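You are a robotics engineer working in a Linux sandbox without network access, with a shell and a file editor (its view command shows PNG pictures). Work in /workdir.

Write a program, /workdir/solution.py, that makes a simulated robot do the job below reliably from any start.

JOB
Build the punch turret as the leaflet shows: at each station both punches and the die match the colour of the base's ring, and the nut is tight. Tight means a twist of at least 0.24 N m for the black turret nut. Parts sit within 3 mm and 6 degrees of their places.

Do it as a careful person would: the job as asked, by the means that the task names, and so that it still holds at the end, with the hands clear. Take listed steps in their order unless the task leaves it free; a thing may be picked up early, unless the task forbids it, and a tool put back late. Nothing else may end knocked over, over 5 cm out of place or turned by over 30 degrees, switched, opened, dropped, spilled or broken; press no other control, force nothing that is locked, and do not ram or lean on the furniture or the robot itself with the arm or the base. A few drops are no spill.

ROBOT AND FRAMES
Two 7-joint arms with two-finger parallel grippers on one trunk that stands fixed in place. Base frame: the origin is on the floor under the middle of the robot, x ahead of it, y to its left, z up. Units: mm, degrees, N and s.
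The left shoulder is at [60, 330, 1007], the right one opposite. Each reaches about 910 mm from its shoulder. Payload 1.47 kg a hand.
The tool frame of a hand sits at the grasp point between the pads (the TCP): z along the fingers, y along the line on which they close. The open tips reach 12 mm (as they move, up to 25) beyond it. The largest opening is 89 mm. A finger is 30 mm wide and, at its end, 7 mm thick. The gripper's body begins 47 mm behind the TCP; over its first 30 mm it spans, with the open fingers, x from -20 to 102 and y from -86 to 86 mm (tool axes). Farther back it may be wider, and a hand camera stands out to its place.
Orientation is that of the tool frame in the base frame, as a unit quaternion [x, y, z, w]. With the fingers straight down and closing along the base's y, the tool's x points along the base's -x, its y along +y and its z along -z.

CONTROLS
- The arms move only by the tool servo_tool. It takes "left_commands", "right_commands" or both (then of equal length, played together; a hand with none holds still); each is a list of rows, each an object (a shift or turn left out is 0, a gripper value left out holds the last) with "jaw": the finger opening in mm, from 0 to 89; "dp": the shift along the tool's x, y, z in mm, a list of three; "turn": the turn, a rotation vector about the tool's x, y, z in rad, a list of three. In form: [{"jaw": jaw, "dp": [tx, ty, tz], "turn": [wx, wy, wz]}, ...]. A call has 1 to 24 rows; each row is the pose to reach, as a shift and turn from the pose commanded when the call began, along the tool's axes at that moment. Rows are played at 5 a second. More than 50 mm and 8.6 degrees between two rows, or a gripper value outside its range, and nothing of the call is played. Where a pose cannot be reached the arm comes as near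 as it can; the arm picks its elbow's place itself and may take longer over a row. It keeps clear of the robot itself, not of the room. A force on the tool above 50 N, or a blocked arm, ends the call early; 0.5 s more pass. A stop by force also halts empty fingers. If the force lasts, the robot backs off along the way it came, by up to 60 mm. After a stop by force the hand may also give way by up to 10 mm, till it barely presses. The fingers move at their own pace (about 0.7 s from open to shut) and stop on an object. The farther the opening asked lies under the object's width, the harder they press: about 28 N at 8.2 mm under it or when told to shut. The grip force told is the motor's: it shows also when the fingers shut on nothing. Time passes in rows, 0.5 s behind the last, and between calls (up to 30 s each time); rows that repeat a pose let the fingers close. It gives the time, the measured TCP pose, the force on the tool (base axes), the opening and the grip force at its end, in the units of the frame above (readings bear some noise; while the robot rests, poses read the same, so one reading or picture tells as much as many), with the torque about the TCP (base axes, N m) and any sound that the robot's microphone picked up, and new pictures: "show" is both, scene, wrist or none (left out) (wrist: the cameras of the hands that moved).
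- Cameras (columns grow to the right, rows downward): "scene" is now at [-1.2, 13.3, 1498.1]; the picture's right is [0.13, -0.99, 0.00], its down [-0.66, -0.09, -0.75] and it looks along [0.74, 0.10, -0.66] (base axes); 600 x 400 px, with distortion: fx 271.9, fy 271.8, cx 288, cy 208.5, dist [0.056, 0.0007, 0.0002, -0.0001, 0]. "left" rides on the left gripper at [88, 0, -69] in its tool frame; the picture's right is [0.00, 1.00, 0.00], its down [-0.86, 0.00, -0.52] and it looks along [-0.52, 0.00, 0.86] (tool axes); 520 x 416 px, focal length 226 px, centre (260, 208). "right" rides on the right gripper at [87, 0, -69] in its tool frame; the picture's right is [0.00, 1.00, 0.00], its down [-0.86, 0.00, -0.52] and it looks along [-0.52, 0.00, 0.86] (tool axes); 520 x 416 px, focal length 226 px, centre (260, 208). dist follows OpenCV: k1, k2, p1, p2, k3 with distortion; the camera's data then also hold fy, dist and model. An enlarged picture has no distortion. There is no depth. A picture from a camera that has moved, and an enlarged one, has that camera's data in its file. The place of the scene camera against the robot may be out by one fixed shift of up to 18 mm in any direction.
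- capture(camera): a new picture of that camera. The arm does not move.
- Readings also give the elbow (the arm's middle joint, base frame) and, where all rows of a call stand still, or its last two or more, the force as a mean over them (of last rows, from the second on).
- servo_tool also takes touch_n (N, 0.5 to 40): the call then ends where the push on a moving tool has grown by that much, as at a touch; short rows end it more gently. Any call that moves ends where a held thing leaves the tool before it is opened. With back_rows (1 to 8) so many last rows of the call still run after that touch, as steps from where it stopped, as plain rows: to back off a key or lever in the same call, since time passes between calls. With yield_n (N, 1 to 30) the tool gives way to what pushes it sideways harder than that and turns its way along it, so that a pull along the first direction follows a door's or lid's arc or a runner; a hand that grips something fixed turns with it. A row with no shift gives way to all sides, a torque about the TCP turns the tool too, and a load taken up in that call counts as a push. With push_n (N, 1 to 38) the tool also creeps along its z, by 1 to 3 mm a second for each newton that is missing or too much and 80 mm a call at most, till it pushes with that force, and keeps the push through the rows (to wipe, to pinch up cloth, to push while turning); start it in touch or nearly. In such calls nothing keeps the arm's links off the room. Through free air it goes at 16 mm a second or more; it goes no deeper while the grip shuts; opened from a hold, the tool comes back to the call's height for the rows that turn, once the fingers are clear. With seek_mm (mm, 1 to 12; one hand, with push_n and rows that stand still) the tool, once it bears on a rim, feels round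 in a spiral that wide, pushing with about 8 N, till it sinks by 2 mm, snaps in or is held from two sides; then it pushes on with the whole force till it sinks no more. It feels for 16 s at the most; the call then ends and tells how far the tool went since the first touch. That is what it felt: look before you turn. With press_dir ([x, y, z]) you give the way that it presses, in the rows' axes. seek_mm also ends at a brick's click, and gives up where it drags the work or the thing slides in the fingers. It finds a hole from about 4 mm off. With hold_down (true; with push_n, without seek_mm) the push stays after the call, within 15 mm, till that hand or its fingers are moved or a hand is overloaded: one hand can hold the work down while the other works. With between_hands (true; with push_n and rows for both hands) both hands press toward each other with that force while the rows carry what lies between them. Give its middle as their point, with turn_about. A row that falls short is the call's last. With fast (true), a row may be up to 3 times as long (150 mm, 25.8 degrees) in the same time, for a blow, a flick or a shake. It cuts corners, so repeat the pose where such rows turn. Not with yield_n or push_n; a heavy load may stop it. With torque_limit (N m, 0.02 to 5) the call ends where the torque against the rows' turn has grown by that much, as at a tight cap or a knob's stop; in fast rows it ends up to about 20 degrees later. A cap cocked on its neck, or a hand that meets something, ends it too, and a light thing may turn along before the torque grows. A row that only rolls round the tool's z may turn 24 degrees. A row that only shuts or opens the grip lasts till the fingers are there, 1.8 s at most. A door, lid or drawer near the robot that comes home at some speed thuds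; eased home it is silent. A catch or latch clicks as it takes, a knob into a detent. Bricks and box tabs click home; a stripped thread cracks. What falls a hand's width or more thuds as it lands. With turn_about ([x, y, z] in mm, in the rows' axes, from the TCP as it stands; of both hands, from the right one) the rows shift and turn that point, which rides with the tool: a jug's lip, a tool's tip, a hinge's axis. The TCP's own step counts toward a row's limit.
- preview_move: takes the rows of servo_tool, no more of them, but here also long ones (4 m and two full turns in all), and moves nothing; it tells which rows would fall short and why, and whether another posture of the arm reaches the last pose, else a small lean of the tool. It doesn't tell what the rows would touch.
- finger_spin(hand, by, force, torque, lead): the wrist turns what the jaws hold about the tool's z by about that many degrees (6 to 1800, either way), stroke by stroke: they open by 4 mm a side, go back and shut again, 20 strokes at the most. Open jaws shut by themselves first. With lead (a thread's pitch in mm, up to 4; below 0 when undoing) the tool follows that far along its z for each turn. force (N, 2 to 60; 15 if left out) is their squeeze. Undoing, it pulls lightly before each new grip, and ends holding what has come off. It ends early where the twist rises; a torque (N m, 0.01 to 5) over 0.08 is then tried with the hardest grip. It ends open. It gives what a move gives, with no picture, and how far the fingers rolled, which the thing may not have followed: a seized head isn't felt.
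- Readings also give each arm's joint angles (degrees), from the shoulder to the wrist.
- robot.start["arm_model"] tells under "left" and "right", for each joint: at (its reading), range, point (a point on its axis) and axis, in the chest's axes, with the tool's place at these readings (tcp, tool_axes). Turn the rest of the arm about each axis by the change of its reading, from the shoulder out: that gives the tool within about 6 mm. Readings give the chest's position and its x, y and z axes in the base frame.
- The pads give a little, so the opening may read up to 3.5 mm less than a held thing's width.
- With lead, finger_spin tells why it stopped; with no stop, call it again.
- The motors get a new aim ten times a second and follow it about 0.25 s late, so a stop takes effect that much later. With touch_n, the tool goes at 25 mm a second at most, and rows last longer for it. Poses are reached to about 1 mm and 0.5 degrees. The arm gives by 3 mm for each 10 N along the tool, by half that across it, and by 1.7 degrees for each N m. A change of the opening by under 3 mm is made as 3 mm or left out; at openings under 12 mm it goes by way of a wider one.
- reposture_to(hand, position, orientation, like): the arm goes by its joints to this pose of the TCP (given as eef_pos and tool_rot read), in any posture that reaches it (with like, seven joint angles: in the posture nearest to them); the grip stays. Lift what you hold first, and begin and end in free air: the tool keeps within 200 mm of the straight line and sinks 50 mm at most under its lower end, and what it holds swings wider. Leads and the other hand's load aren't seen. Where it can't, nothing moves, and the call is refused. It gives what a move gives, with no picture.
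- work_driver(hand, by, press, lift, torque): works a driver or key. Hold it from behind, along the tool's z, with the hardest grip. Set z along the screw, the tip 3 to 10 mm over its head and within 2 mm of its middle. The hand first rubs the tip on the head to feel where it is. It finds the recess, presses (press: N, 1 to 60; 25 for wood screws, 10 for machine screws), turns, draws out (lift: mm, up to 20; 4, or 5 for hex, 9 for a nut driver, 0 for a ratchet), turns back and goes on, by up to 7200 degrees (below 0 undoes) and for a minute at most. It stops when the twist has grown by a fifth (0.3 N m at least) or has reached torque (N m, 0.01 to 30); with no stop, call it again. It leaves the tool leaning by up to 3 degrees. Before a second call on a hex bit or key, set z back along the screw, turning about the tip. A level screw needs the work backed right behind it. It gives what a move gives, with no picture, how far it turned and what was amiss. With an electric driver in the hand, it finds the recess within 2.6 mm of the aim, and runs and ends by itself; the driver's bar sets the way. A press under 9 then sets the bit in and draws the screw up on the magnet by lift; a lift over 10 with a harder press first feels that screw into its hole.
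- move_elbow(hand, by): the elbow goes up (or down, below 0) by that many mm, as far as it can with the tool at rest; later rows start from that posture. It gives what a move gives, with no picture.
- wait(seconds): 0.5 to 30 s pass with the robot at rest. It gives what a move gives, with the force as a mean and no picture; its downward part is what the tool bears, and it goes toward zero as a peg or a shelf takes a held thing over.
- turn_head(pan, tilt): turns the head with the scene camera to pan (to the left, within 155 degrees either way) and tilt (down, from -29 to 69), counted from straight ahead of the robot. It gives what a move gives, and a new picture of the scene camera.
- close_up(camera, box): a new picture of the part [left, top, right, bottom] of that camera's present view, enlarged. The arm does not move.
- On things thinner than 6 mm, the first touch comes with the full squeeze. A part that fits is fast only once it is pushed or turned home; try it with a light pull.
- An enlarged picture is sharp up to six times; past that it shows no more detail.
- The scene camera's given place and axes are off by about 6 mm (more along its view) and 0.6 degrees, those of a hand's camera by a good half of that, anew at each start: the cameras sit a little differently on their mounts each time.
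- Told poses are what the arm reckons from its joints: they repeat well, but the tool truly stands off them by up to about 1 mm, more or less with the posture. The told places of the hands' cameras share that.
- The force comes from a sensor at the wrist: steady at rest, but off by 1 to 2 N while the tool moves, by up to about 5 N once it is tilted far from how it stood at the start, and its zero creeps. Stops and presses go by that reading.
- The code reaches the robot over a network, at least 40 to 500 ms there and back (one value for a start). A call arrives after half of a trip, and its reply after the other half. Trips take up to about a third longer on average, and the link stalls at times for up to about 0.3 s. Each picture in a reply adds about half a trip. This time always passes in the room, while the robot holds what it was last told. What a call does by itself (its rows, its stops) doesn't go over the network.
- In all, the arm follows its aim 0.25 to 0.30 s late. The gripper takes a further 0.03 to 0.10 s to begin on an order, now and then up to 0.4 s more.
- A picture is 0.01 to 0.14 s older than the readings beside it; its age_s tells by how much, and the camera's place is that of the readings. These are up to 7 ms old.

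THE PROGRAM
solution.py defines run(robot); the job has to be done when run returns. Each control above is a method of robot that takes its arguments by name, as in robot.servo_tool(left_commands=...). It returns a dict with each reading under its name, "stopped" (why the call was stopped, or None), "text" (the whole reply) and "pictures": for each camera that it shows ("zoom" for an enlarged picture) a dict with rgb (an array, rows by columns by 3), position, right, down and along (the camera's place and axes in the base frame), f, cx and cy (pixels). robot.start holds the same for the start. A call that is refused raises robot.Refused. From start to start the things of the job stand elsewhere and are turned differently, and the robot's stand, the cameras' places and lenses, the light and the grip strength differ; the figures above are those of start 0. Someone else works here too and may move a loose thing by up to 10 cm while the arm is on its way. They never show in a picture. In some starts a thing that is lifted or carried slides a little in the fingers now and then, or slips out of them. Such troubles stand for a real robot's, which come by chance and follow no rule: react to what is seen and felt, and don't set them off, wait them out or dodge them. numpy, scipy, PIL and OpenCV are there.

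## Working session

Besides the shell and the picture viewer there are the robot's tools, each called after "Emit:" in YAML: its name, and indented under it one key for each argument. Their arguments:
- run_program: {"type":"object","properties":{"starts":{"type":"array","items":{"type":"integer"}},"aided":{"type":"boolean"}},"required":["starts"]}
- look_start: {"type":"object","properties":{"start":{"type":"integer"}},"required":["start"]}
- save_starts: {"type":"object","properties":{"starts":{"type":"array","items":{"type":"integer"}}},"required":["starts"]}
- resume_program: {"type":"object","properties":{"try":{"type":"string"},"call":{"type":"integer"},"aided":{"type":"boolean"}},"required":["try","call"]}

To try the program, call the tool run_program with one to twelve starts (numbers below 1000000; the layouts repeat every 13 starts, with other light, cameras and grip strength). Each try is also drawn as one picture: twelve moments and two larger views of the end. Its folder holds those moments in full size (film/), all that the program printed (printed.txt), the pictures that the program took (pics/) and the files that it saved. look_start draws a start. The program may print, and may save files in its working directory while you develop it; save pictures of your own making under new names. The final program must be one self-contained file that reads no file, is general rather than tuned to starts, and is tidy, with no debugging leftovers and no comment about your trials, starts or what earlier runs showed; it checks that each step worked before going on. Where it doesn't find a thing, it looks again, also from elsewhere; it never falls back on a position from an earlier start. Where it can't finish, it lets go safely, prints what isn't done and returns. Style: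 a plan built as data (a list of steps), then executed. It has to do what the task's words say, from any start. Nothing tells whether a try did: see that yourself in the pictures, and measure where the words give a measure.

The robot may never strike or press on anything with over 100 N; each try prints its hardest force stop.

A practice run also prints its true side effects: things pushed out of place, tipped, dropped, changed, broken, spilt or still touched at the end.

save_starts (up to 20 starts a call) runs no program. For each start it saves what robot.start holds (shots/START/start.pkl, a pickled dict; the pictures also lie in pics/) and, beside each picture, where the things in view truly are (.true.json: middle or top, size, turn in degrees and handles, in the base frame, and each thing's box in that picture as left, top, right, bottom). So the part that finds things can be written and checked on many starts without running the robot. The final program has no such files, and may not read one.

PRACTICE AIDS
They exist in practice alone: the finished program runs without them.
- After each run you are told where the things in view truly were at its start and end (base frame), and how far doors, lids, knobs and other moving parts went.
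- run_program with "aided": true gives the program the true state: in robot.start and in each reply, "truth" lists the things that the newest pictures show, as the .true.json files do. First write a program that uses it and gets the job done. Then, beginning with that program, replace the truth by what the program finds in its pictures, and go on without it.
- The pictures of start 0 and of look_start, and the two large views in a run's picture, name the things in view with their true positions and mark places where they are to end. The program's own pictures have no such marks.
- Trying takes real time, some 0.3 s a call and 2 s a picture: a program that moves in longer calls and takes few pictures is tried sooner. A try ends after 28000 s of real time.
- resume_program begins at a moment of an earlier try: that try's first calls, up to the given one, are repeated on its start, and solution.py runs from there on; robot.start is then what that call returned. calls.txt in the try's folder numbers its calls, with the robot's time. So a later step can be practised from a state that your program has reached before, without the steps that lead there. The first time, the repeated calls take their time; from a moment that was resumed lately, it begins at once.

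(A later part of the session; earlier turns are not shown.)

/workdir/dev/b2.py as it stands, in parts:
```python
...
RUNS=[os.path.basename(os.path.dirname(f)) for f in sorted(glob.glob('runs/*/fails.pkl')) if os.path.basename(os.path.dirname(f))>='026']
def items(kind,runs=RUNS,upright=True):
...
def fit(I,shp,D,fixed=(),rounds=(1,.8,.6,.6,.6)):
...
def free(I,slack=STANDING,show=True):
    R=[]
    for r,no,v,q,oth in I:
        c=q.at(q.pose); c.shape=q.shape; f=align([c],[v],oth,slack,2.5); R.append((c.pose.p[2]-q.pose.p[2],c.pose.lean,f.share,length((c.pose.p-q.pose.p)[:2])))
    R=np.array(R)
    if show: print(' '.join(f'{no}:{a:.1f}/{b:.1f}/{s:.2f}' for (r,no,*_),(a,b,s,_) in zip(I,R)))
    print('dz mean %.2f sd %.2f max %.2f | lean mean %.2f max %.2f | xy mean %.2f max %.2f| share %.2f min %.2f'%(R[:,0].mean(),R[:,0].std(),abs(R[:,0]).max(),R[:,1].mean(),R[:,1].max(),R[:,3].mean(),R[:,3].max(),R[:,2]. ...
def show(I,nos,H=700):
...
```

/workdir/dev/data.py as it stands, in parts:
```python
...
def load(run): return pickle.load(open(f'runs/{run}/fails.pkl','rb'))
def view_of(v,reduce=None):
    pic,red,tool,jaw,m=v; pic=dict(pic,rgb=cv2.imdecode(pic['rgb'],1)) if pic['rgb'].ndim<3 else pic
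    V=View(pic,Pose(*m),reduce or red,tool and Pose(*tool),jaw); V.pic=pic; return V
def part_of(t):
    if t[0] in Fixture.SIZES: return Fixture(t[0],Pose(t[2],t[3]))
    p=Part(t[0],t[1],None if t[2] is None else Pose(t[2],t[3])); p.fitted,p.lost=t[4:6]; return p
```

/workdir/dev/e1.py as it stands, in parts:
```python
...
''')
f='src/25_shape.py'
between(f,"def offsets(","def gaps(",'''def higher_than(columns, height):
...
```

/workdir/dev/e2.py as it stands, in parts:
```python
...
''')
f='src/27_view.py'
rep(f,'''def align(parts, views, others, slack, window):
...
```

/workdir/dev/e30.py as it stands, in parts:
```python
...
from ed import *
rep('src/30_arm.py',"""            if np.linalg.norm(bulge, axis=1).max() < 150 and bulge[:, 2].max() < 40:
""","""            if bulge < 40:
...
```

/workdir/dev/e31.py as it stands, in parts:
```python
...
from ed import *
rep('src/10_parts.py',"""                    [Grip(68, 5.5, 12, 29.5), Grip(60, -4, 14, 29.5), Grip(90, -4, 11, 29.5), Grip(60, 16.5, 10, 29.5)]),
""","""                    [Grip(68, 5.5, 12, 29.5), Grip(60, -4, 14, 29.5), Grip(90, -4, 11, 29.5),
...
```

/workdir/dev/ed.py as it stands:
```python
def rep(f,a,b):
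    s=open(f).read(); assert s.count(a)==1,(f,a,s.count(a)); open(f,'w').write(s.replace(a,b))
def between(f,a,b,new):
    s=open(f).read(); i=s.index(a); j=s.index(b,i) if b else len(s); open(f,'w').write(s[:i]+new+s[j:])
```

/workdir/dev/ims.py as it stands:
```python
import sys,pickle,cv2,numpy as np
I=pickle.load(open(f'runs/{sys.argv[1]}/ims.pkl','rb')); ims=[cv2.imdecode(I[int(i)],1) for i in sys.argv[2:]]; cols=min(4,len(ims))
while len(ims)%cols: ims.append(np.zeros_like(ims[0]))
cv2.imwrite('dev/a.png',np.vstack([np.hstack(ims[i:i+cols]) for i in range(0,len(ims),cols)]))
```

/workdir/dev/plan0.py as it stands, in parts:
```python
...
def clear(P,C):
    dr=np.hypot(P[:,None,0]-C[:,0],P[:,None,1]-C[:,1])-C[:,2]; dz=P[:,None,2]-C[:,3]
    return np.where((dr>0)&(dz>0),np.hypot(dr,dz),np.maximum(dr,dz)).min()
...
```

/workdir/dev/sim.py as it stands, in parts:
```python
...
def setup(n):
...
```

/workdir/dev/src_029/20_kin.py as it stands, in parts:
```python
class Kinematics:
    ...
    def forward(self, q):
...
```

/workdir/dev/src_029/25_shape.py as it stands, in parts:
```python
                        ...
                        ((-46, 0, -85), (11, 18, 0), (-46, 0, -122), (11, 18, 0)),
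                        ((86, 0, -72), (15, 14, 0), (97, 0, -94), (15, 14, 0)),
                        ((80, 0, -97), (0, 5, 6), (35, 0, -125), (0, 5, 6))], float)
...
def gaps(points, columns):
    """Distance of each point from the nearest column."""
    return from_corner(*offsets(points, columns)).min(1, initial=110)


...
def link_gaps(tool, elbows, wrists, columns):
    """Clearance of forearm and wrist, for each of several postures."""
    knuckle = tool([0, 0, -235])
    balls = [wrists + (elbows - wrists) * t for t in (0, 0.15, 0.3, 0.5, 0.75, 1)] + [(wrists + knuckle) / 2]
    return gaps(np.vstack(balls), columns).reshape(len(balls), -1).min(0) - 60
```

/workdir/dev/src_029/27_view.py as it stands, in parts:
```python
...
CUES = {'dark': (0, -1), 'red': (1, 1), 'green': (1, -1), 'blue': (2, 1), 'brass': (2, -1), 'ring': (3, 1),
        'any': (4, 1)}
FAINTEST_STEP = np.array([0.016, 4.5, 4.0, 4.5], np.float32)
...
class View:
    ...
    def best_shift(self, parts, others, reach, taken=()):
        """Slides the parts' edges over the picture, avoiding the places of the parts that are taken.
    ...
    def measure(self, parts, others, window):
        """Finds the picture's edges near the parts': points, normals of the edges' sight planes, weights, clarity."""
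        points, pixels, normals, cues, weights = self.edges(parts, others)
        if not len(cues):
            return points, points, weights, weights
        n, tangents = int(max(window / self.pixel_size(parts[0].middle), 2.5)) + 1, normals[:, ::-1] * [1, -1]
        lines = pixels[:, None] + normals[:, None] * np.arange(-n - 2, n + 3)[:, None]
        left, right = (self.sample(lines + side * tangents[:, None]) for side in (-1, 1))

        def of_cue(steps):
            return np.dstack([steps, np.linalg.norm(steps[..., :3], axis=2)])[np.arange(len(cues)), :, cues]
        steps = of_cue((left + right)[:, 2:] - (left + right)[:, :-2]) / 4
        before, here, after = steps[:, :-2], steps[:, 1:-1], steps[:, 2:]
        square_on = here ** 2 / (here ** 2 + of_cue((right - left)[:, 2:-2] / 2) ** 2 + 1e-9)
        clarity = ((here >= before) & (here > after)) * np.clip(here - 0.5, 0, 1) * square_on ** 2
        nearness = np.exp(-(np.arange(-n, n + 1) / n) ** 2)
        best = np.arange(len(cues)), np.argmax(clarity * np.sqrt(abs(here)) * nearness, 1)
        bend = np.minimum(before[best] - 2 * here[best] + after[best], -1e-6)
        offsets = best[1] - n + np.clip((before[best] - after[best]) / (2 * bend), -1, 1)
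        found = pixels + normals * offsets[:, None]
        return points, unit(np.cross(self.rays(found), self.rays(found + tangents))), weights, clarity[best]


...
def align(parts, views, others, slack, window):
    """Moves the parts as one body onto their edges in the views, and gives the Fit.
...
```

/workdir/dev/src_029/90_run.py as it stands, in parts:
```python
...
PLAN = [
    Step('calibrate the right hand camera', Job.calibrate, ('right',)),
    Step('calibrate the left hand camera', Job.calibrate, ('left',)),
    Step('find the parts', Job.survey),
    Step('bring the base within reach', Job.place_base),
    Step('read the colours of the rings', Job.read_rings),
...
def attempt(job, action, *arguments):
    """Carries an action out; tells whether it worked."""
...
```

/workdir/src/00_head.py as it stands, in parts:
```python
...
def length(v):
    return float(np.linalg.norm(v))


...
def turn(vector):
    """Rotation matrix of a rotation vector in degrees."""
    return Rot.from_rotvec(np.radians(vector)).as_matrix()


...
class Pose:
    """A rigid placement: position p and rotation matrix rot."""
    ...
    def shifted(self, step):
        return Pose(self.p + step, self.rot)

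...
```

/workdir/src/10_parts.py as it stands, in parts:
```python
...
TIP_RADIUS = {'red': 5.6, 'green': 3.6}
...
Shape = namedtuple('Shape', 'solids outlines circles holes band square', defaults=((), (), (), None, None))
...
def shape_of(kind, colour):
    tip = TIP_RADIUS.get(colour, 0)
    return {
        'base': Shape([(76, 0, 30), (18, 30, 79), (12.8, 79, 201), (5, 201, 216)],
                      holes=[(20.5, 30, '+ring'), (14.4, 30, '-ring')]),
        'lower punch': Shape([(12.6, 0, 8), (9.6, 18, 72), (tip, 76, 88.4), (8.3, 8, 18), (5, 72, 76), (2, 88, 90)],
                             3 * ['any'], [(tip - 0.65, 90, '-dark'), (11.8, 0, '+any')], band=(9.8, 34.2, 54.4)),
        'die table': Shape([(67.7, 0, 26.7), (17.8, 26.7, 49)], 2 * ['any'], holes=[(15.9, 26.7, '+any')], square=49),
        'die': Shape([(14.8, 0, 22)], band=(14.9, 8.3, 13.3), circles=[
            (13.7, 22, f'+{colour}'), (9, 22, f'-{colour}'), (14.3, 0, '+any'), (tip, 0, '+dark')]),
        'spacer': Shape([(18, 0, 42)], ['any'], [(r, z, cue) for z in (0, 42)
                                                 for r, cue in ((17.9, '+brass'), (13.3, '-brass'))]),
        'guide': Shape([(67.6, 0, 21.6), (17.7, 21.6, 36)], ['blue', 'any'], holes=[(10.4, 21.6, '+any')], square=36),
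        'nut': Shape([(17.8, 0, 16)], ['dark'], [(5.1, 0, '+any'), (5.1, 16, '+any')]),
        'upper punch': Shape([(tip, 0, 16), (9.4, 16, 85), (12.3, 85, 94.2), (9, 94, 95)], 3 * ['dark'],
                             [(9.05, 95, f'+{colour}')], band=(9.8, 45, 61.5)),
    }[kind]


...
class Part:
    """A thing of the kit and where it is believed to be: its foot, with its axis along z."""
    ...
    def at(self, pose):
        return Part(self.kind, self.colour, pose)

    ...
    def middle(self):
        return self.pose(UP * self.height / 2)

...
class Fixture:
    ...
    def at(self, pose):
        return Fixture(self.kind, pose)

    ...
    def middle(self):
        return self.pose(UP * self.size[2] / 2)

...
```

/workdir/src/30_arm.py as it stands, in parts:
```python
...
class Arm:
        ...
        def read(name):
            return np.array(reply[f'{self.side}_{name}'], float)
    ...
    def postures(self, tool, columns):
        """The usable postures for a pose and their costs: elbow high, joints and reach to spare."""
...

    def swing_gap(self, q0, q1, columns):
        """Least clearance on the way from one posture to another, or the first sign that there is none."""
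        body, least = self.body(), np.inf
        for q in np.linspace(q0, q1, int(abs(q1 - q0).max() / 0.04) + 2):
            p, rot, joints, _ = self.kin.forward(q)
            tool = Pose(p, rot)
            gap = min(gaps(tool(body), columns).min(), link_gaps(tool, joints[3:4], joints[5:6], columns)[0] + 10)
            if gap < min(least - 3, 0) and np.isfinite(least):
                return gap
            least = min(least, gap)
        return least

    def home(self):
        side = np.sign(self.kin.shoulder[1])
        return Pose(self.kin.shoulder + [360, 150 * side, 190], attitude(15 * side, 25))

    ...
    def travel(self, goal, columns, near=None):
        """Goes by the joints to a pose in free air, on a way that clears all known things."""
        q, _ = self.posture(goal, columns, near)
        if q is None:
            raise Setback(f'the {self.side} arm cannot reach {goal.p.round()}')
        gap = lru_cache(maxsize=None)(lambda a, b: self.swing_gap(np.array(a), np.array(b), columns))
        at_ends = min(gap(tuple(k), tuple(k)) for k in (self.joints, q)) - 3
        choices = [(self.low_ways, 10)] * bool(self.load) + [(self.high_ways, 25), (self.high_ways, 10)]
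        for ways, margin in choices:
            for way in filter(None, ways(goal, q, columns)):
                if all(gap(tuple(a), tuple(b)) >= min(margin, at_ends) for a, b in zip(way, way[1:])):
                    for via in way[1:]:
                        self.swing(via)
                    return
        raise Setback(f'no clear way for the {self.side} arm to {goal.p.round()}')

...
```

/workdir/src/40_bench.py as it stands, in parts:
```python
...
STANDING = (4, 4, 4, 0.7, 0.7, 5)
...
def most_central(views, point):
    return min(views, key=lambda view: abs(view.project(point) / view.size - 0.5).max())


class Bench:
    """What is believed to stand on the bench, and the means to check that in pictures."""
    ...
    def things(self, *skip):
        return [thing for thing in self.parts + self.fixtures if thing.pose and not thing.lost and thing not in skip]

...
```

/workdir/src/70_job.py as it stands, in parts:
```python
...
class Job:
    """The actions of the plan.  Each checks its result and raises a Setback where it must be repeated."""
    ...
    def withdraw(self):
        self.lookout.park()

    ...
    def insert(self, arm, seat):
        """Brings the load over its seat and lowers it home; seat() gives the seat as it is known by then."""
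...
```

View /workdir/dev/a.png

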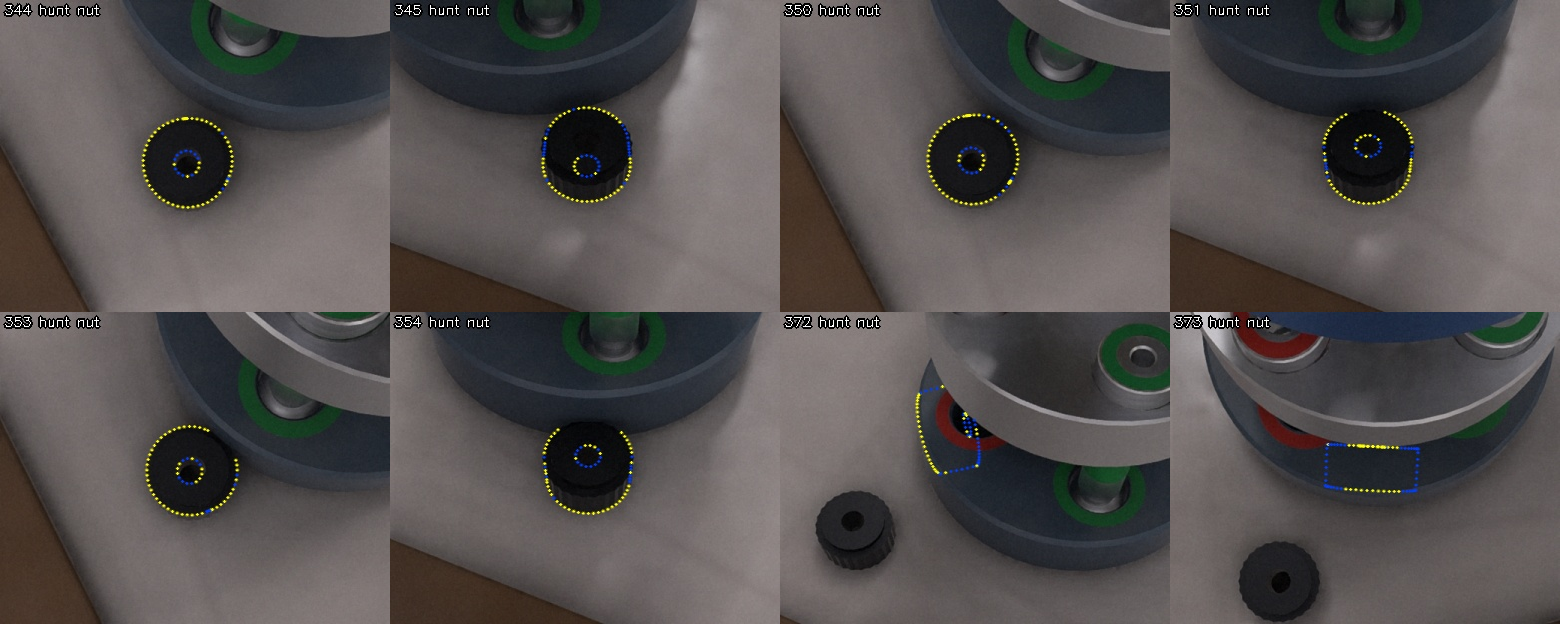

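```bash
cd /workdir && cat dev/data.py | head -30; cat > dev/c7.py <<'P'
from b2 import *
out=[]
for r in RUNS:
    for e in load(r):
        if e['tag']=='match' and e['own'][0][0]=='nut' and e['extra'][1][0]==20 and abs(e['own'][0][2][2]-900)<1.5 and e['extra'][2]:
            out.append((r,e))
out=out[::2]; print(len(out))
V=[(view_of(e['views'][0]),part_of(e['extra'][4][0]),[part_of(p) for p in e['fixtures']]) for r,e in out]
def trial(shape):
    res=[]
    for v,q,oth in V:
        t=q.at(Pose([*q.pose.p[:2],900])); t.shape=shape; s,d=v.best_shift([t],oth,4); t.pose=t.pose.shifted(d)
        f=align([t],[v],oth,(4,4,.05,.05,.05,1),2.5); g=align([t],[v],oth,(4,4,20,.05,.05,1),2.5); res.append((f.share,f.evidence,t.pose.p[2]-900))
    return np.array(res)
C=[(5.1,0,'+any'),(5.1,16,'+any')]
for name,sh in [(f'r{r} {a}..{b}',Shape([(r,a,b)],['dark'],[(5.1,0,'+any'),(5.1,16,'+any')])) for r in(17.8,17.5,17.2,16.9) for a,b in((0,16),(1,15),(0,14.5))]:
    R=trial(sh); print(name,R.mean(0).round(2),R.std(0).round(2),flush=True)
ims=[]
for (v,q,oth),(r,e) in list(zip(V,out))[:6]:
    im=cv2.imdecode(e['views'][0][0]['rgb'],1); ims.append(cv2.resize((255*(im/255.)**.55).astype(np.uint8)[...,::-1],(390,312)))
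for r in RUNS[-6:-4]:
    for e in load(r):
        if e['tag']=='match' and e['own'][0][0]=='nut' and e['extra'][1][0] in(0,10) and len(ims)<8: im=cv2.imdecode(e['views'][0][0]['rgb'],1); ims.append(cv2.resize((255*(im/255.)**.55).astype(np.uint8)[...,::-1],(390,312)))
cv2.imwrite('dev/a.png',np.vstack([np.hstack(ims[:4]),np.hstack(ims[4:8])]))
P
python3 dev/c7.py
```

```text
import sys,pickle,glob; sys.path.insert(0,'dev')
from vis import *
def load(run): return pickle.load(open(f'runs/{run}/fails.pkl','rb'))
def view_of(v,reduce=None):
    pic,red,tool,jaw,m=v; pic=dict(pic,rgb=cv2.imdecode(pic['rgb'],1)) if pic['rgb'].ndim<3 else pic
    V=View(pic,Pose(*m),reduce or red,tool and Pose(*tool),jaw); V.pic=pic; return V
def part_of(t):
    if t[0] in Fixture.SIZES: return Fixture(t[0],Pose(t[2],t[3]))
    p=Part(t[0],t[1],None if t[2] is None else Pose(t[2],t[3])); p.fitted,p.lost=t[4:6]; return p
10
r17.8 0..16 [ 0.73 32.52 -1.22] [0.03 4.42 0.2 ]
r17.8 1..15 [ 0.76 36.06 -0.09] [0.03 4.56 0.42]
r17.8 0..14.5 [ 0.75 35.14  0.51] [0.03 4.26 0.37]
r17.5 0..16 [ 0.74 33.66  1.46] [0.02 3.32 0.33]
r17.5 1..15 [ 0.67 23.69  2.68] [0.02 3.33 0.36]
r17.5 0..14.5 [ 0.62 16.68  3.23] [0.03 4.18 0.35]
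r17.2 0..16 [0.56 7.8  4.39] [0.03 3.87 0.47]
r17.2 1..15 [ 0.45 -6.61  5.56] [0.03 4.64 0.49]
r17.2 0..14.5 [  0.4  -14.11   6.13] [0.04 5.19 0.49]
r16.9 0..16 [  0.38 -15.67   7.29] [0.04 4.95 0.47]
r16.9 1..15 [  0.32 -24.06   8.5 ] [0.03 3.38 0.48]
r16.9 0..14.5 [  0.31 -26.07   9.08] [0.02 3.18 0.47]
```

View /workdir/dev/a.png

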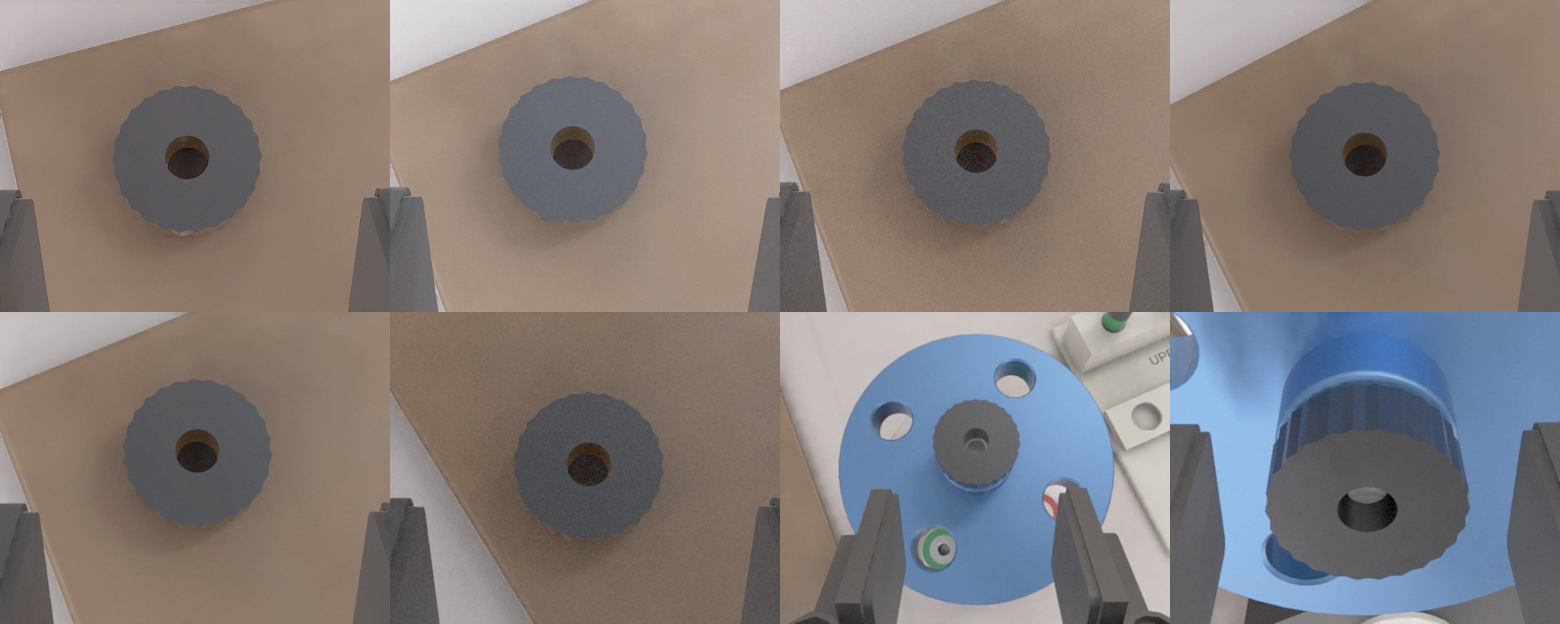

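```bash
cd /workdir && cat > dev/c8.py <<'P'
from b2 import *
def pic(e,crop=None):
    im=cv2.imdecode(e['views'][0][0]['rgb'],1)
    if crop: x,y,w=crop; im=im[int(y*im.shape[0]):int((y+w)*im.shape[0]),int(x*im.shape[1]):int((x+w)*im.shape[1])]
    return cv2.resize((255*(im/255.)**.5).astype(np.uint8)[...,::-1],(390,312),interpolation=cv2.INTER_CUBIC)
E={e['no']:e for e in load('030_start38')}
ims=[pic(E[372],(0,.45,.5)),pic(E[345],(.25,.25,.5)),pic(E[354],(.25,.25,.5)),pic(E[342])]
for r in RUNS:
    L=open(f'runs/{r}/log.txt').read()
    if 'nut slipped' in L:
        X=[e for e in load(r) if e['tag']=='match' and e['own'][0][0]=='nut' and e['extra'][1][0]==0]
        if X: print(r,[l[:60] for l in L.split('== 16')[1].split('== 17')[0].split('\n') if 'confirm T' in l]); ims.append(pic(X[-1]))
while len(ims)%4: ims.append(ims[0]*0)
cv2.imwrite('dev/a.png',np.vstack([np.hstack(ims[i:i+4]) for i in range(0,len(ims),4)]))
P
python3 dev/c8.py
```

```text
029_start15 ['  confirm True [818. 354. 908.] lean0 dir0 ']
029_start24 ['  confirm True [700. 404. 908.] lean0 dir0 ']
029_start25 ['  confirm True [641. 413. 907.] lean0 dir0 ']
```

View /workdir/dev/a.png

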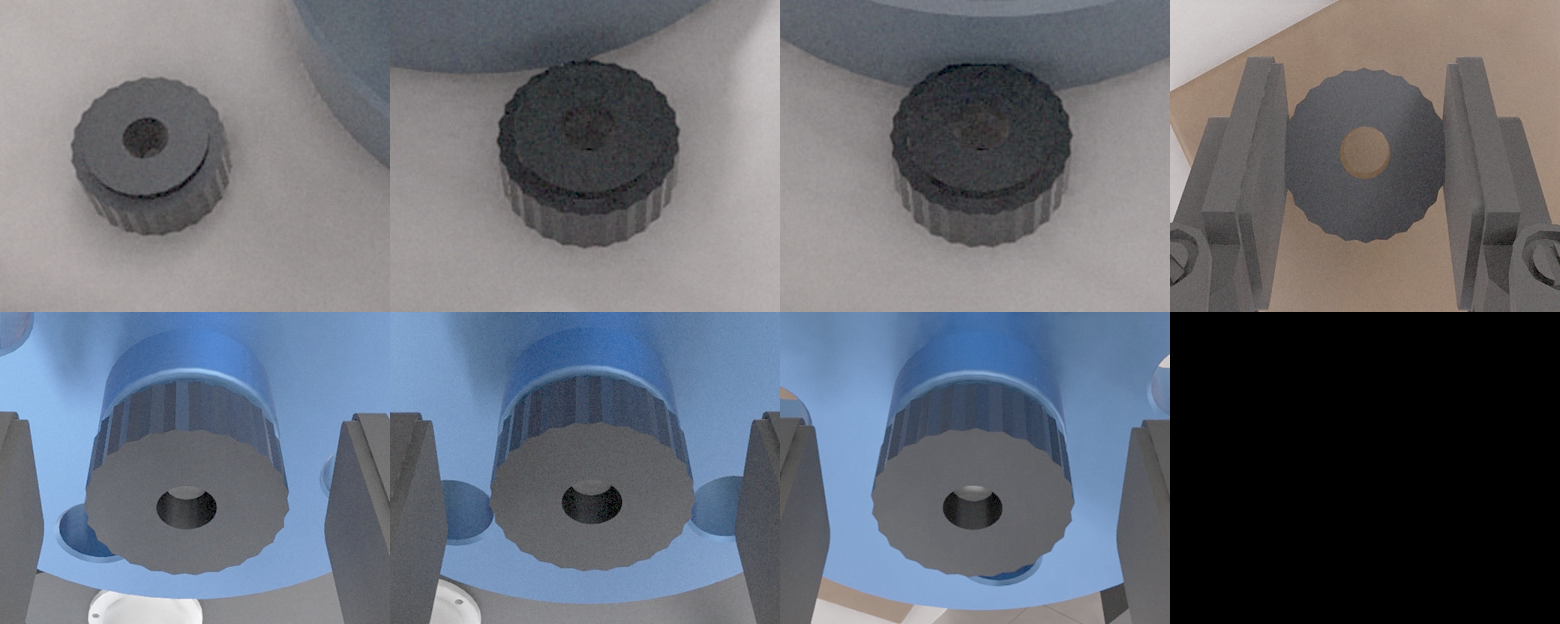

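```bash
cd /workdir && grep -B4 -A3 INJECT runs/030_start38/log.txt | head -9 | cut -c1-170; cat > dev/c9.py <<'P'
import sys; sys.path.insert(0,'dev')
from sim import *
import collections
rows=collections.defaultdict(list)
for n in map(int,sys.argv[1:]):
    R,job=setup(n); job.withdraw(); path=[]; rp=R.reposture_to
    def f(hand,position,like,orientation):
        a=job.arms[hand=='right']
        if a.load:
            for q in np.linspace(R.st[hand][1],np.radians(like),6): p,r,_,_=a.kin.forward(q); path.append(np.r_[(Pose(p,r)*a.grasp).p,q])
        return rp(hand,position,like,orientation)
    R.reposture_to=f
    for st in PLAN:
        if st.action in(Job.calibrate,Job.survey,Job.read_rings): continue
        path.clear(); R.info=[]; ok=attempt(job,st.action,*st.arguments)
        if not ok: print('FAIL',n,st.title); break
        if 'relay' in R.info: print('relay',n,st.title)
        if path: P=np.array(path); rows[st.title[-28:]].append(f"{np.linalg.norm(np.diff(P[:,:3],axis=0),axis=1).sum()/10:3.0f}/{(P[:,2].max()-890)/10:2.0f}/{P[:,0].min()/10:2.0f}")
for k,v in rows.items(): print(f'{k:28}',*v)
P
python3 dev/c9.py 0 1 2 3 4 5 6 7 8 9 10 11 12
```

```text
  [48] #217 red lower punch 0.73/57  d [-0.2 -0.1 -0.1] lean0.2  err[-0.4 -1.9 -1.6] tilt0
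  grip left w18.8 h-50 c7.4 [ 32  34  14 105  -5 -18  -5]
  [49] #222 red lower punch 0.67/42  d [-1.1  0.1  0. ] lean0.1  err[-0.8 -0.9 -1.5] tilt0
   OFF #223 left dt2.9 way3 off16 [ 31.  31.  15. 105.  -6. -15.  -4.] -> [ 29.  29.  20. 104.  10. -12. -20.] got [ 30.  29.  16. 104.  -6. -12.  -4.] at [ 582. -196. 10
  INJECT at [ 482. -147.  944.] [-33.  16.   3.]
SETBACK #226 t349 the red lower punch slipped out of the left hand
  [50] hunt #236 red lower punch [(0.63, 11, [586, 67, 929], 106), (0.36, -5, [598, 80, 927], 115)] [([480, -149, 943], 0), ([543, 67, 949], 0)]
  [51] hunt #239 red lower punch [] [([480, -149, 943], 0), ([543, 67, 949], 0)]
lower punch at the far right  39/14/59  36/16/57  37/16/59  39/14/58  35/ 9/57  38/16/56  29/16/56  39/16/60  41/16/61  45/11/57  42/23/50  34/16/59  36/15/58
lower punch at the near left  36/ 7/49  30/ 6/50  38/ 7/46  42/ 8/47  36/ 6/46  29/ 6/50  33/ 6/46  37/ 7/49  38/ 7/49  38/ 6/46  33/ 6/46  34/ 7/49  29/ 6/50
ower punch at the near right  40/ 9/48  43/10/46  41/11/48  42/10/46  44/12/48  41/ 9/46  45/16/50  35/ 6/46  36/ 7/46  40/ 9/49  46/13/46  45/13/48  47/13/46
 lower punch at the far left  76/10/47  76/ 9/47  77/ 6/45  72/ 8/47  75/ 6/45  74/10/47  71/10/48  69/ 8/47  73/ 6/47  78/ 7/45  73/ 6/45  76/ 6/45  78/10/47
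fit the die table             57/23/41  56/23/41  49/23/43  57/23/41  57/23/41  56/23/41  57/23/40  54/23/43  54/23/41  49/23/43  59/23/41  55/23/41  57/23/40
fit the die at the far right  30/13/51  34/13/49  30/13/52  31/14/50  31/13/50  32/13/49  31/13/48  27/13/53  27/13/54  36/13/50  29/14/51  29/13/52  33/13/50
fit the die at the near left  49/14/45  54/14/45  52/14/45  49/14/45  52/14/45  51/14/45  49/14/45  56/13/44  58/13/44  54/14/45  54/14/45  48/14/45  54/14/45
it the die at the near right  44/13/49  45/13/50  42/13/50  42/13/49  44/13/49  43/13/49  41/13/48  38/13/50  47/13/47  44/13/49  41/13/50  41/13/50  44/13/50
fit the die at the far left   79/13/45  83/13/45  80/13/45  80/13/45  80/13/45  81/13/45  78/13/45  77/13/45  77/13/45  82/13/44  78/13/45  77/13/45  83/13/45
fit the spacer                77/25/48  79/25/48  74/25/48  78/25/48  77/25/48  82/25/48  78/25/48  83/25/48  78/25/48  73/25/48  76/25/48  75/25/48  77/25/48
fit the guide                 72/24/41  73/24/41  67/24/43  73/24/41  72/24/41  74/24/41  66/23/45  75/24/41  71/24/41  67/24/43  73/24/41  71/24/41  66/23/45
put the nut on                81/25/48  83/25/48  77/25/48  82/25/48  81/25/48  84/25/48  80/25/48  86/25/48  80/25/48  76/25/48  81/25/48  79/25/48  80/25/48
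 upper punch at the far left  58/24/50  87/23/45  63/25/45  92/23/46  62/25/45  88/22/45  85/23/46  92/23/46  92/23/46  62/25/48  86/22/45  57/24/50  89/22/45
upper punch at the far right  34/22/61  30/22/61  31/22/61  33/22/61  32/22/61  31/22/61  29/22/61  33/22/61  34/22/61  33/22/61  28/22/61  31/22/61  30/22/61
upper punch at the near left  67/22/45  61/22/45  63/22/45  66/22/44  63/22/45  61/22/45  62/22/44  69/22/44  72/22/44  65/22/44  59/22/46  64/22/45  60/22/46
pper punch at the near right  45/22/51  44/22/51  47/22/48  44/22/51  82/26/51  45/22/51  65/24/48  50/22/48  45/22/51  46/22/51  42/22/51  44/22/51  46/22/48
```

```bash
cd /workdir && grep -A22 INJECT runs/030_start38/log.txt | head -23 | tail -20 | cut -c1-150; python3 dev/ims.py 030_start38 50 51 52 53
```

```text
  [51] hunt #239 red lower punch [] [([480, -149, 943], 0), ([543, 67, 949], 0)]
  [52] hunt #242 red lower punch [(0.41, -13, [595, 61, 934], 148), (0.35, -22, [595, 63, 934], 149)] [([480, -149, 943], 0), ([543, 67, 949], 0)]
  confirm False
  [53] hunt #246 red lower punch [] [([480, -149, 943], 0), ([543, 67, 949], 0)]
  [54] hunt #252 red lower punch [] [([480, -149, 943], 0), ([543, 67, 949], 0)]
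  confirm False
  [55] hunt #271 red lower punch [] [([480, -149, 943], 0), ([543, 67, 949], 0)]
  [56] hunt #275 red lower punch [(0.4, -1, [586, 140, 933], 86), (0.38, -16, [585, 137, 933], 89)] [([480, -149, 943], 0), ([543, 67, 949], 0)]
  [57] hunt #278 red lower punch [] [([480, -149, 943], 0), ([543, 67, 949], 0)]
  [58] hunt #282 red lower punch [] [([480, -149, 943], 0), ([543, 67, 949], 0)]
  confirm False
  [59] hunt #285 red lower punch [(0.64, 13, [583, 51, 934], 64), (0.44, -9, [367, -121, 902], 93)] [([480, -149, 943], 0), ([543, 67, 949], 0)]
  [60] hunt #288 red lower punch [] [([480, -149, 943], 0), ([543, 67, 949], 0)]
  [61] hunt #291 red lower punch [] [([480, -149, 943], 0), ([543, 67, 949], 0)]
  confirm False
  [62] hunt #295 red lower punch [] [([398, -317, 11], 93), ([543, 67, 949], 0)]
  [63] hunt #298 red lower punch [] [([398, -317, 11], 93), ([543, 67, 949], 0)]
  confirm False
  [64] hunt #302 red lower punch [(0.37, -18, [510, -198, 922], 118)] [([398, -317, 11], 93), ([543, 67, 949], 0)]
  [65] hunt #305 red lower punch [] [([398, -317, 11], 93), ([543, 67, 949], 0)]
```

View /workdir/dev/a.png

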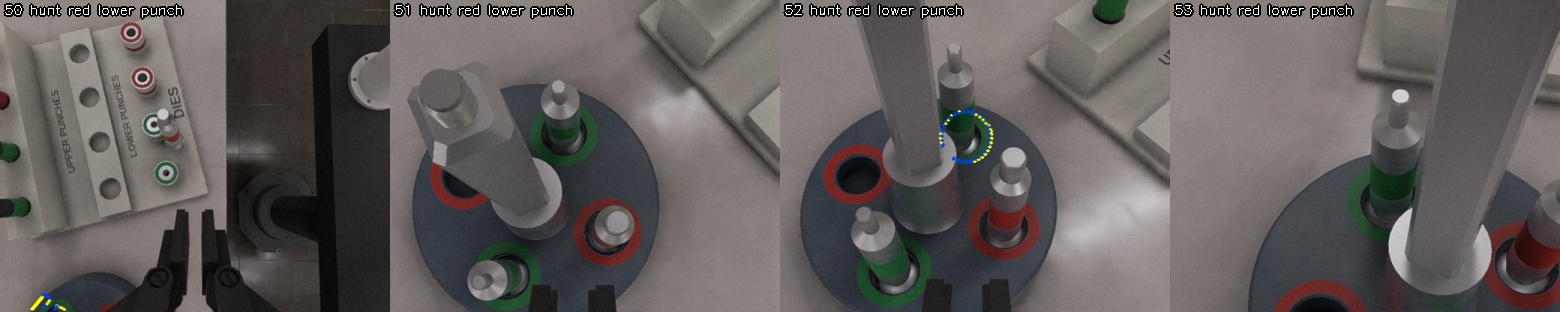

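```bash
cd /workdir && sed -n '31,70p' dev/b2.py | cut -c1-260; cat > dev/c10.py <<'P'
from b2 import *
E={e['no']:e for e in load('030_start38') if e['tag']=='hunt'}
for no in(50,55,59):
    e=E[no]; B=Bench(); B.parts=[part_of(p) for p in e['parts']]; B.base=B.parts[0]; B.fixtures=[part_of(p) for p in e['fixtures']]; B.leaflet=B.fixtures[-1]
    part=B.parts[e['idx'][0]]; V=[view_of(v) for v in e['views']]; t=part.at(Pose([480,-149,898])); v=most_central(V,t.middle)
    print(no,'free',v.best_shift([t],[],10),'masked',v.best_shift([t],[],10,[p for p in B.things(part) if p.kind=='die']))
    s,d=v.best_shift([t],[],10); t.pose=t.pose.shifted(d); print('  ',align([t],[v],B.things(part),STANDING,4),t.middle.round(), [np.round(s) for s in e['extra'][0] if length((s-t.middle)[:2])<85])
P
python3 dev/c10.py
```

```text
                D[nm]+=1e-5; q.shape=shp(D,q.colour); E1=q.edges(eye)[:,:3]; D[nm]-=1e-5
                J.append((pl*(E1-E0)[sel]).sum(1)/1e-5 if len(E1)==len(E0) else np.zeros(len(P)))
            q.shape=shp(D,q.colour); J=np.array(J).T; J[:,abs(J).max(0)>20]=0
            t=f*w/(1+(miss/max(.25,win/2))**2)**2/.3**2/4; W=pl*t[:,None]; K=np.linalg.inv(pl.T@W+np.diag([1,1,1/.4**2]))
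            A+=J.T@(J*t[:,None])-J.T@W@K@W.T@J; g-=J.T@(t*miss)-J.T@W@K@W.T@miss
        x=np.linalg.solve(A,g)
        for n,d in zip(names,x): D[n]+=d
    sd=np.sqrt(np.diag(np.linalg.inv(A))); print(' '.join(f'{k}={D[k]:.2f}({s:.2f})' for k,s in zip(names,sd)),'share',np.mean(sh).round(3),np.min(sh).round(2))
def free(I,slack=STANDING,show=True):
    R=[]
    for r,no,v,q,oth in I:
        c=q.at(q.pose); c.shape=q.shape; f=align([c],[v],oth,slack,2.5); R.append((c.pose.p[2]-q.pose.p[2],c.pose.lean,f.share,length((c.pose.p-q.pose.p)[:2])))
    R=np.array(R)
    if show: print(' '.join(f'{no}:{a:.1f}/{b:.1f}/{s:.2f}' for (r,no,*_),(a,b,s,_) in zip(I,R)))
    print('dz mean %.2f sd %.2f max %.2f | lean mean %.2f max %.2f | xy mean %.2f max %.2f| share %.2f min %.2f'%(R[:,0].mean(),R[:,0].std(),abs(R[:,0]).max(),R[:,1].mean(),R[:,1].max(),R[:,3].mean(),R[:,3].max(),R[:,2].mean(),R[:,2].min()))
def show(I,nos,H=700):
    ims=[]
    for r,no,v,q,oth in I:
        if (r,no) in nos or no in nos and r==nos[0]:
            rgb=v.pic['rgb']; s=rgb.shape[1]/v.size[0]; P=(v.project(q.pose(q.hull()))+.5)*s
            lo=np.int32(np.maximum(P.min(0)-15,0)); hi=np.int32(P.max(0)+15)
            im=rgb[lo[1]:hi[1],lo[0]:hi[0],::-1]; k=H/im.shape[0]; im=np.ascontiguousarray(cv2.resize(im,None,fx=k,fy=k,interpolation=cv2.INTER_CUBIC)[:H])
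            P,pl,w,f=v.measure([q],oth,.9); miss=(pl*(P-v.camera.p)).sum(1); g=max(.3,.5*v.pixel_size(q.middle))
            for u,ok in zip(((v.project(P)+.5)*s-lo)*k-.5,(f>.5)&(abs(miss)<1.5*g)): cv2.circle(im,(int(u[0]*8),int(u[1]*8)),18,(0,255,255) if ok else (255,60,0),-1,cv2.LINE_AA,3)
            cv2.putText(im,str(no),(4,20),0,.6,(0,0,255),2); ims.append(im)
    cv2.imwrite('dev/a.png',np.hstack(ims))
50 free (np.float64(0.8108359965031455), array([-0.81, -1.7 ,  0.  ])) masked (np.float64(0.49883045181777846), array([-3.39,  4.22,  0.  ]))
   Fit(evidence=np.float64(26.303676971879383), share=np.float64(0.5718467017074548)) [ 479. -151.  941.] [array([ 451., -230.,  890.]), array([ 451., -130.,  898.]), array([ 551., -130.,  907.])]
55 free (np.float64(0.8556593963337105), array([-0.72, -2.3 ,  0.  ])) masked (np.float64(0.1888308229260618), array([6. , 9.7, 0. ]))
   Fit(evidence=np.float64(39.12605468434049), share=np.float64(0.5858273214196935)) [ 480. -152.  943.] [array([ 440., -200.,  890.]), array([ 440., -100.,  898.]), array([ 540., -200.,  898.]), array([ 540., -100.,  907.])]
59 free (np.float64(0.743918066302362), array([0.41, 1.04, 0.  ])) masked (np.float64(0.743918066302362), array([0.41, 1.04, 0.  ]))
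   Fit(evidence=np.float64(-12.613659369320686), share=np.float64(0.4283538012136232)) [ 481. -148.  943.] [array([ 400., -125.,  890.]), array([ 500., -225.,  898.]), array([ 500., -125.,  898.])]
```

```bash
cd /workdir && cp -r src dev/src_030 && cat > dev/e32.py <<'P'
import sys; sys.path.insert(0,'dev')
from ed import *
between('src/30_arm.py',"    def swing_gap(","    def home(",'''    def rooms(self, q0, q1, columns):
        """The clearances of the points of hand and load, and of the forearm, on the way between two postures."""
        body = self.body()
        for q in np.linspace(q0, q1, int(abs(np.subtract(q1, q0)).max() / 0.04) + 2):
            p, rot, joints, _ = self.kin.forward(q)
            tool = Pose(p, rot)
            yield np.append(gaps(tool(body), columns), link_gaps(tool, joints[3:4], joints[5:6], columns) + 10)

''')
between('src/30_arm.py',"        gap = lru_cache(","                    for via in way[1:]:",'''        at_ends = np.minimum(*(next(self.rooms(end, end, columns)) for end in (self.joints, q))) - 3

        @lru_cache(maxsize=None)
        def is_clear(q0, q1, margin):
            return all((room >= np.minimum(margin, at_ends)).all() for room in self.rooms(q0, q1, columns))
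        choices = [(self.low_ways, 10)] * bool(self.load)
        for ways, margin in choices + [(self.high_ways, margin) for margin in (25, 10, at_ends.min())]:
            for way in filter(None, ways(goal, q, columns)):
                if all(is_clear(tuple(a), tuple(b), margin) for a, b in zip(way, way[1:])):
''')
rep('src/25_shape.py',"((86, 0, -72), (15, 14, 0), (97, 0, -94), (15, 14, 0))","((86, 0, -67), (16, 17, 0), (97, 0, -96), (16, 17, 0))")
rep('src/27_view.py',"""        before, here, after = steps[:, :-2], steps[:, 1:-1], steps[:, 2:]
        square_on = here ** 2 / (here ** 2 + of_cue((right - left)[:, 2:-2] / 2) ** 2 + 1e-9)
""","""        square_on = steps[:, 1:-1] ** 2 / (steps[:, 1:-1] ** 2 + of_cue((right - left)[:, 2:-2] / 2) ** 2 + 1e-9)
        # On a log scale a dark thing looks thinner than it is, so its steps are taken back to plain brightness.
        light = np.exp(FAINTEST_STEP[0] * (left + right)[:, 1:-1, 0] / 2 * (cues[:, None] == CUES['dark'][0]))
        steps *= light / light.mean(1, keepdims=True)
        before, here, after = steps[:, :-2], steps[:, 1:-1], steps[:, 2:]
""")
P
python3 dev/e32.py; sh dev/mk.sh; cat > dev/c11.py <<'P'
from b2 import *
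R2=[r for r in RUNS if r>='029'][::3]
I=items('upper punch',R2)[::4]; print(len(I))
def shp(D,c): return Shape([(TIP_RADIUS[c]+D['t'],0,16),(D['r'],16,85),(D['h'],D['h0'],D['h1']),(9,94,95)],3*['dark'],[(9.05,95,f'+{c}')],band=(9.8,45,61.5))
D=dict(t=0,r=9.4,h=12.3,h0=85,h1=94.2)
free(I,show=False); fit(I,shp,D); free(I,show=False)
P
python3 dev/c11.py
```

```text
28
dz mean 0.10 sd 0.55 max 1.12 | lean mean 0.16 max 1.55 | xy mean 0.31 max 2.85| share 0.87 min 0.73
t=0.50(0.50) r=9.30(0.15) h=12.44(0.04) h0=85.06(0.35) h1=93.90(0.18) share 0.87 0.73
dz mean -0.14 sd 0.41 max 0.91 | lean mean 0.13 max 0.63 | xy mean 0.22 max 1.20| share 0.87 min 0.74
```

```bash
cd /workdir && cat > dev/e33.py <<'P'
import sys; sys.path.insert(0,'dev')
from ed import *
rep('src/10_parts.py',"(9.4, 16, 85), (12.3, 85, 94.2), (9, 94, 95)]","(9.5, 16, 85), (12.45, 85, 94), (9, 94, 95)]")
P
python3 dev/e33.py; sh dev/mk.sh; cat > dev/c12.py <<'P'
from b2 import *
E={e['no']:e for e in load('030_start38') if e['tag']=='hunt'}
I=[]
for no,xy in((344,(509,169)),(345,(509,169)),(350,(523,175)),(351,(523,175)),(353,(533,176)),(354,(533,176)),(356,(548,182))):
    v=view_of(E[no]['views'][0]); q=Part('nut',None,Pose([*xy,906],turn([180,0,0]))); q.shape=Shape([(17.8,2,16)],['dark']); s,d=v.best_shift([q],[],12); q.pose=q.pose.shifted(d); align([q],[v],[],(4,4,.01,.01,.01,1),2); I.append(('',no,v,q,[]))
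def shp(D,c): return Shape([(D['r'],D['z'],16),(D['c'],0,D['z'])],['dark','any'],[(5.1,0,'+any'),(5.1,16,'+any')])
for c in(14.5,15.2):
    D=dict(r=17.7,z=2,c=c); fit(I,shp,D,rounds=(1,1,.8,.6,.6)); free(I,show=True)
show(I,['',344,345,351,356],380)
P
python3 dev/c12.py
```

```text
r=17.68(0.06) z=3.00(0.23) c=14.33(0.05) share 0.648 0.62
344:0.1/179.9/0.64 345:-0.1/180.0/0.67 350:-0.4/179.8/0.65 351:0.4/180.0/0.66 353:-0.2/179.8/0.63 354:0.1/179.9/0.67 356:-0.2/179.8/0.65
dz mean -0.04 sd 0.26 max 0.45 | lean mean 179.89 max 179.96 | xy mean 0.10 max 0.28| share 0.65 min 0.63
r=17.71(0.06) z=3.23(0.25) c=14.50(0.06) share 0.608 0.59
344:-1.1/179.8/0.63 345:-0.0/179.7/0.63 350:-1.9/179.8/0.62 351:0.6/179.8/0.64 353:-1.5/179.8/0.60 354:0.3/179.7/0.64 356:-2.9/179.9/0.56
dz mean -0.95 sd 1.19 max 2.94 | lean mean 179.78 max 179.92 | xy mean 0.37 max 0.80| share 0.62 min 0.56
```

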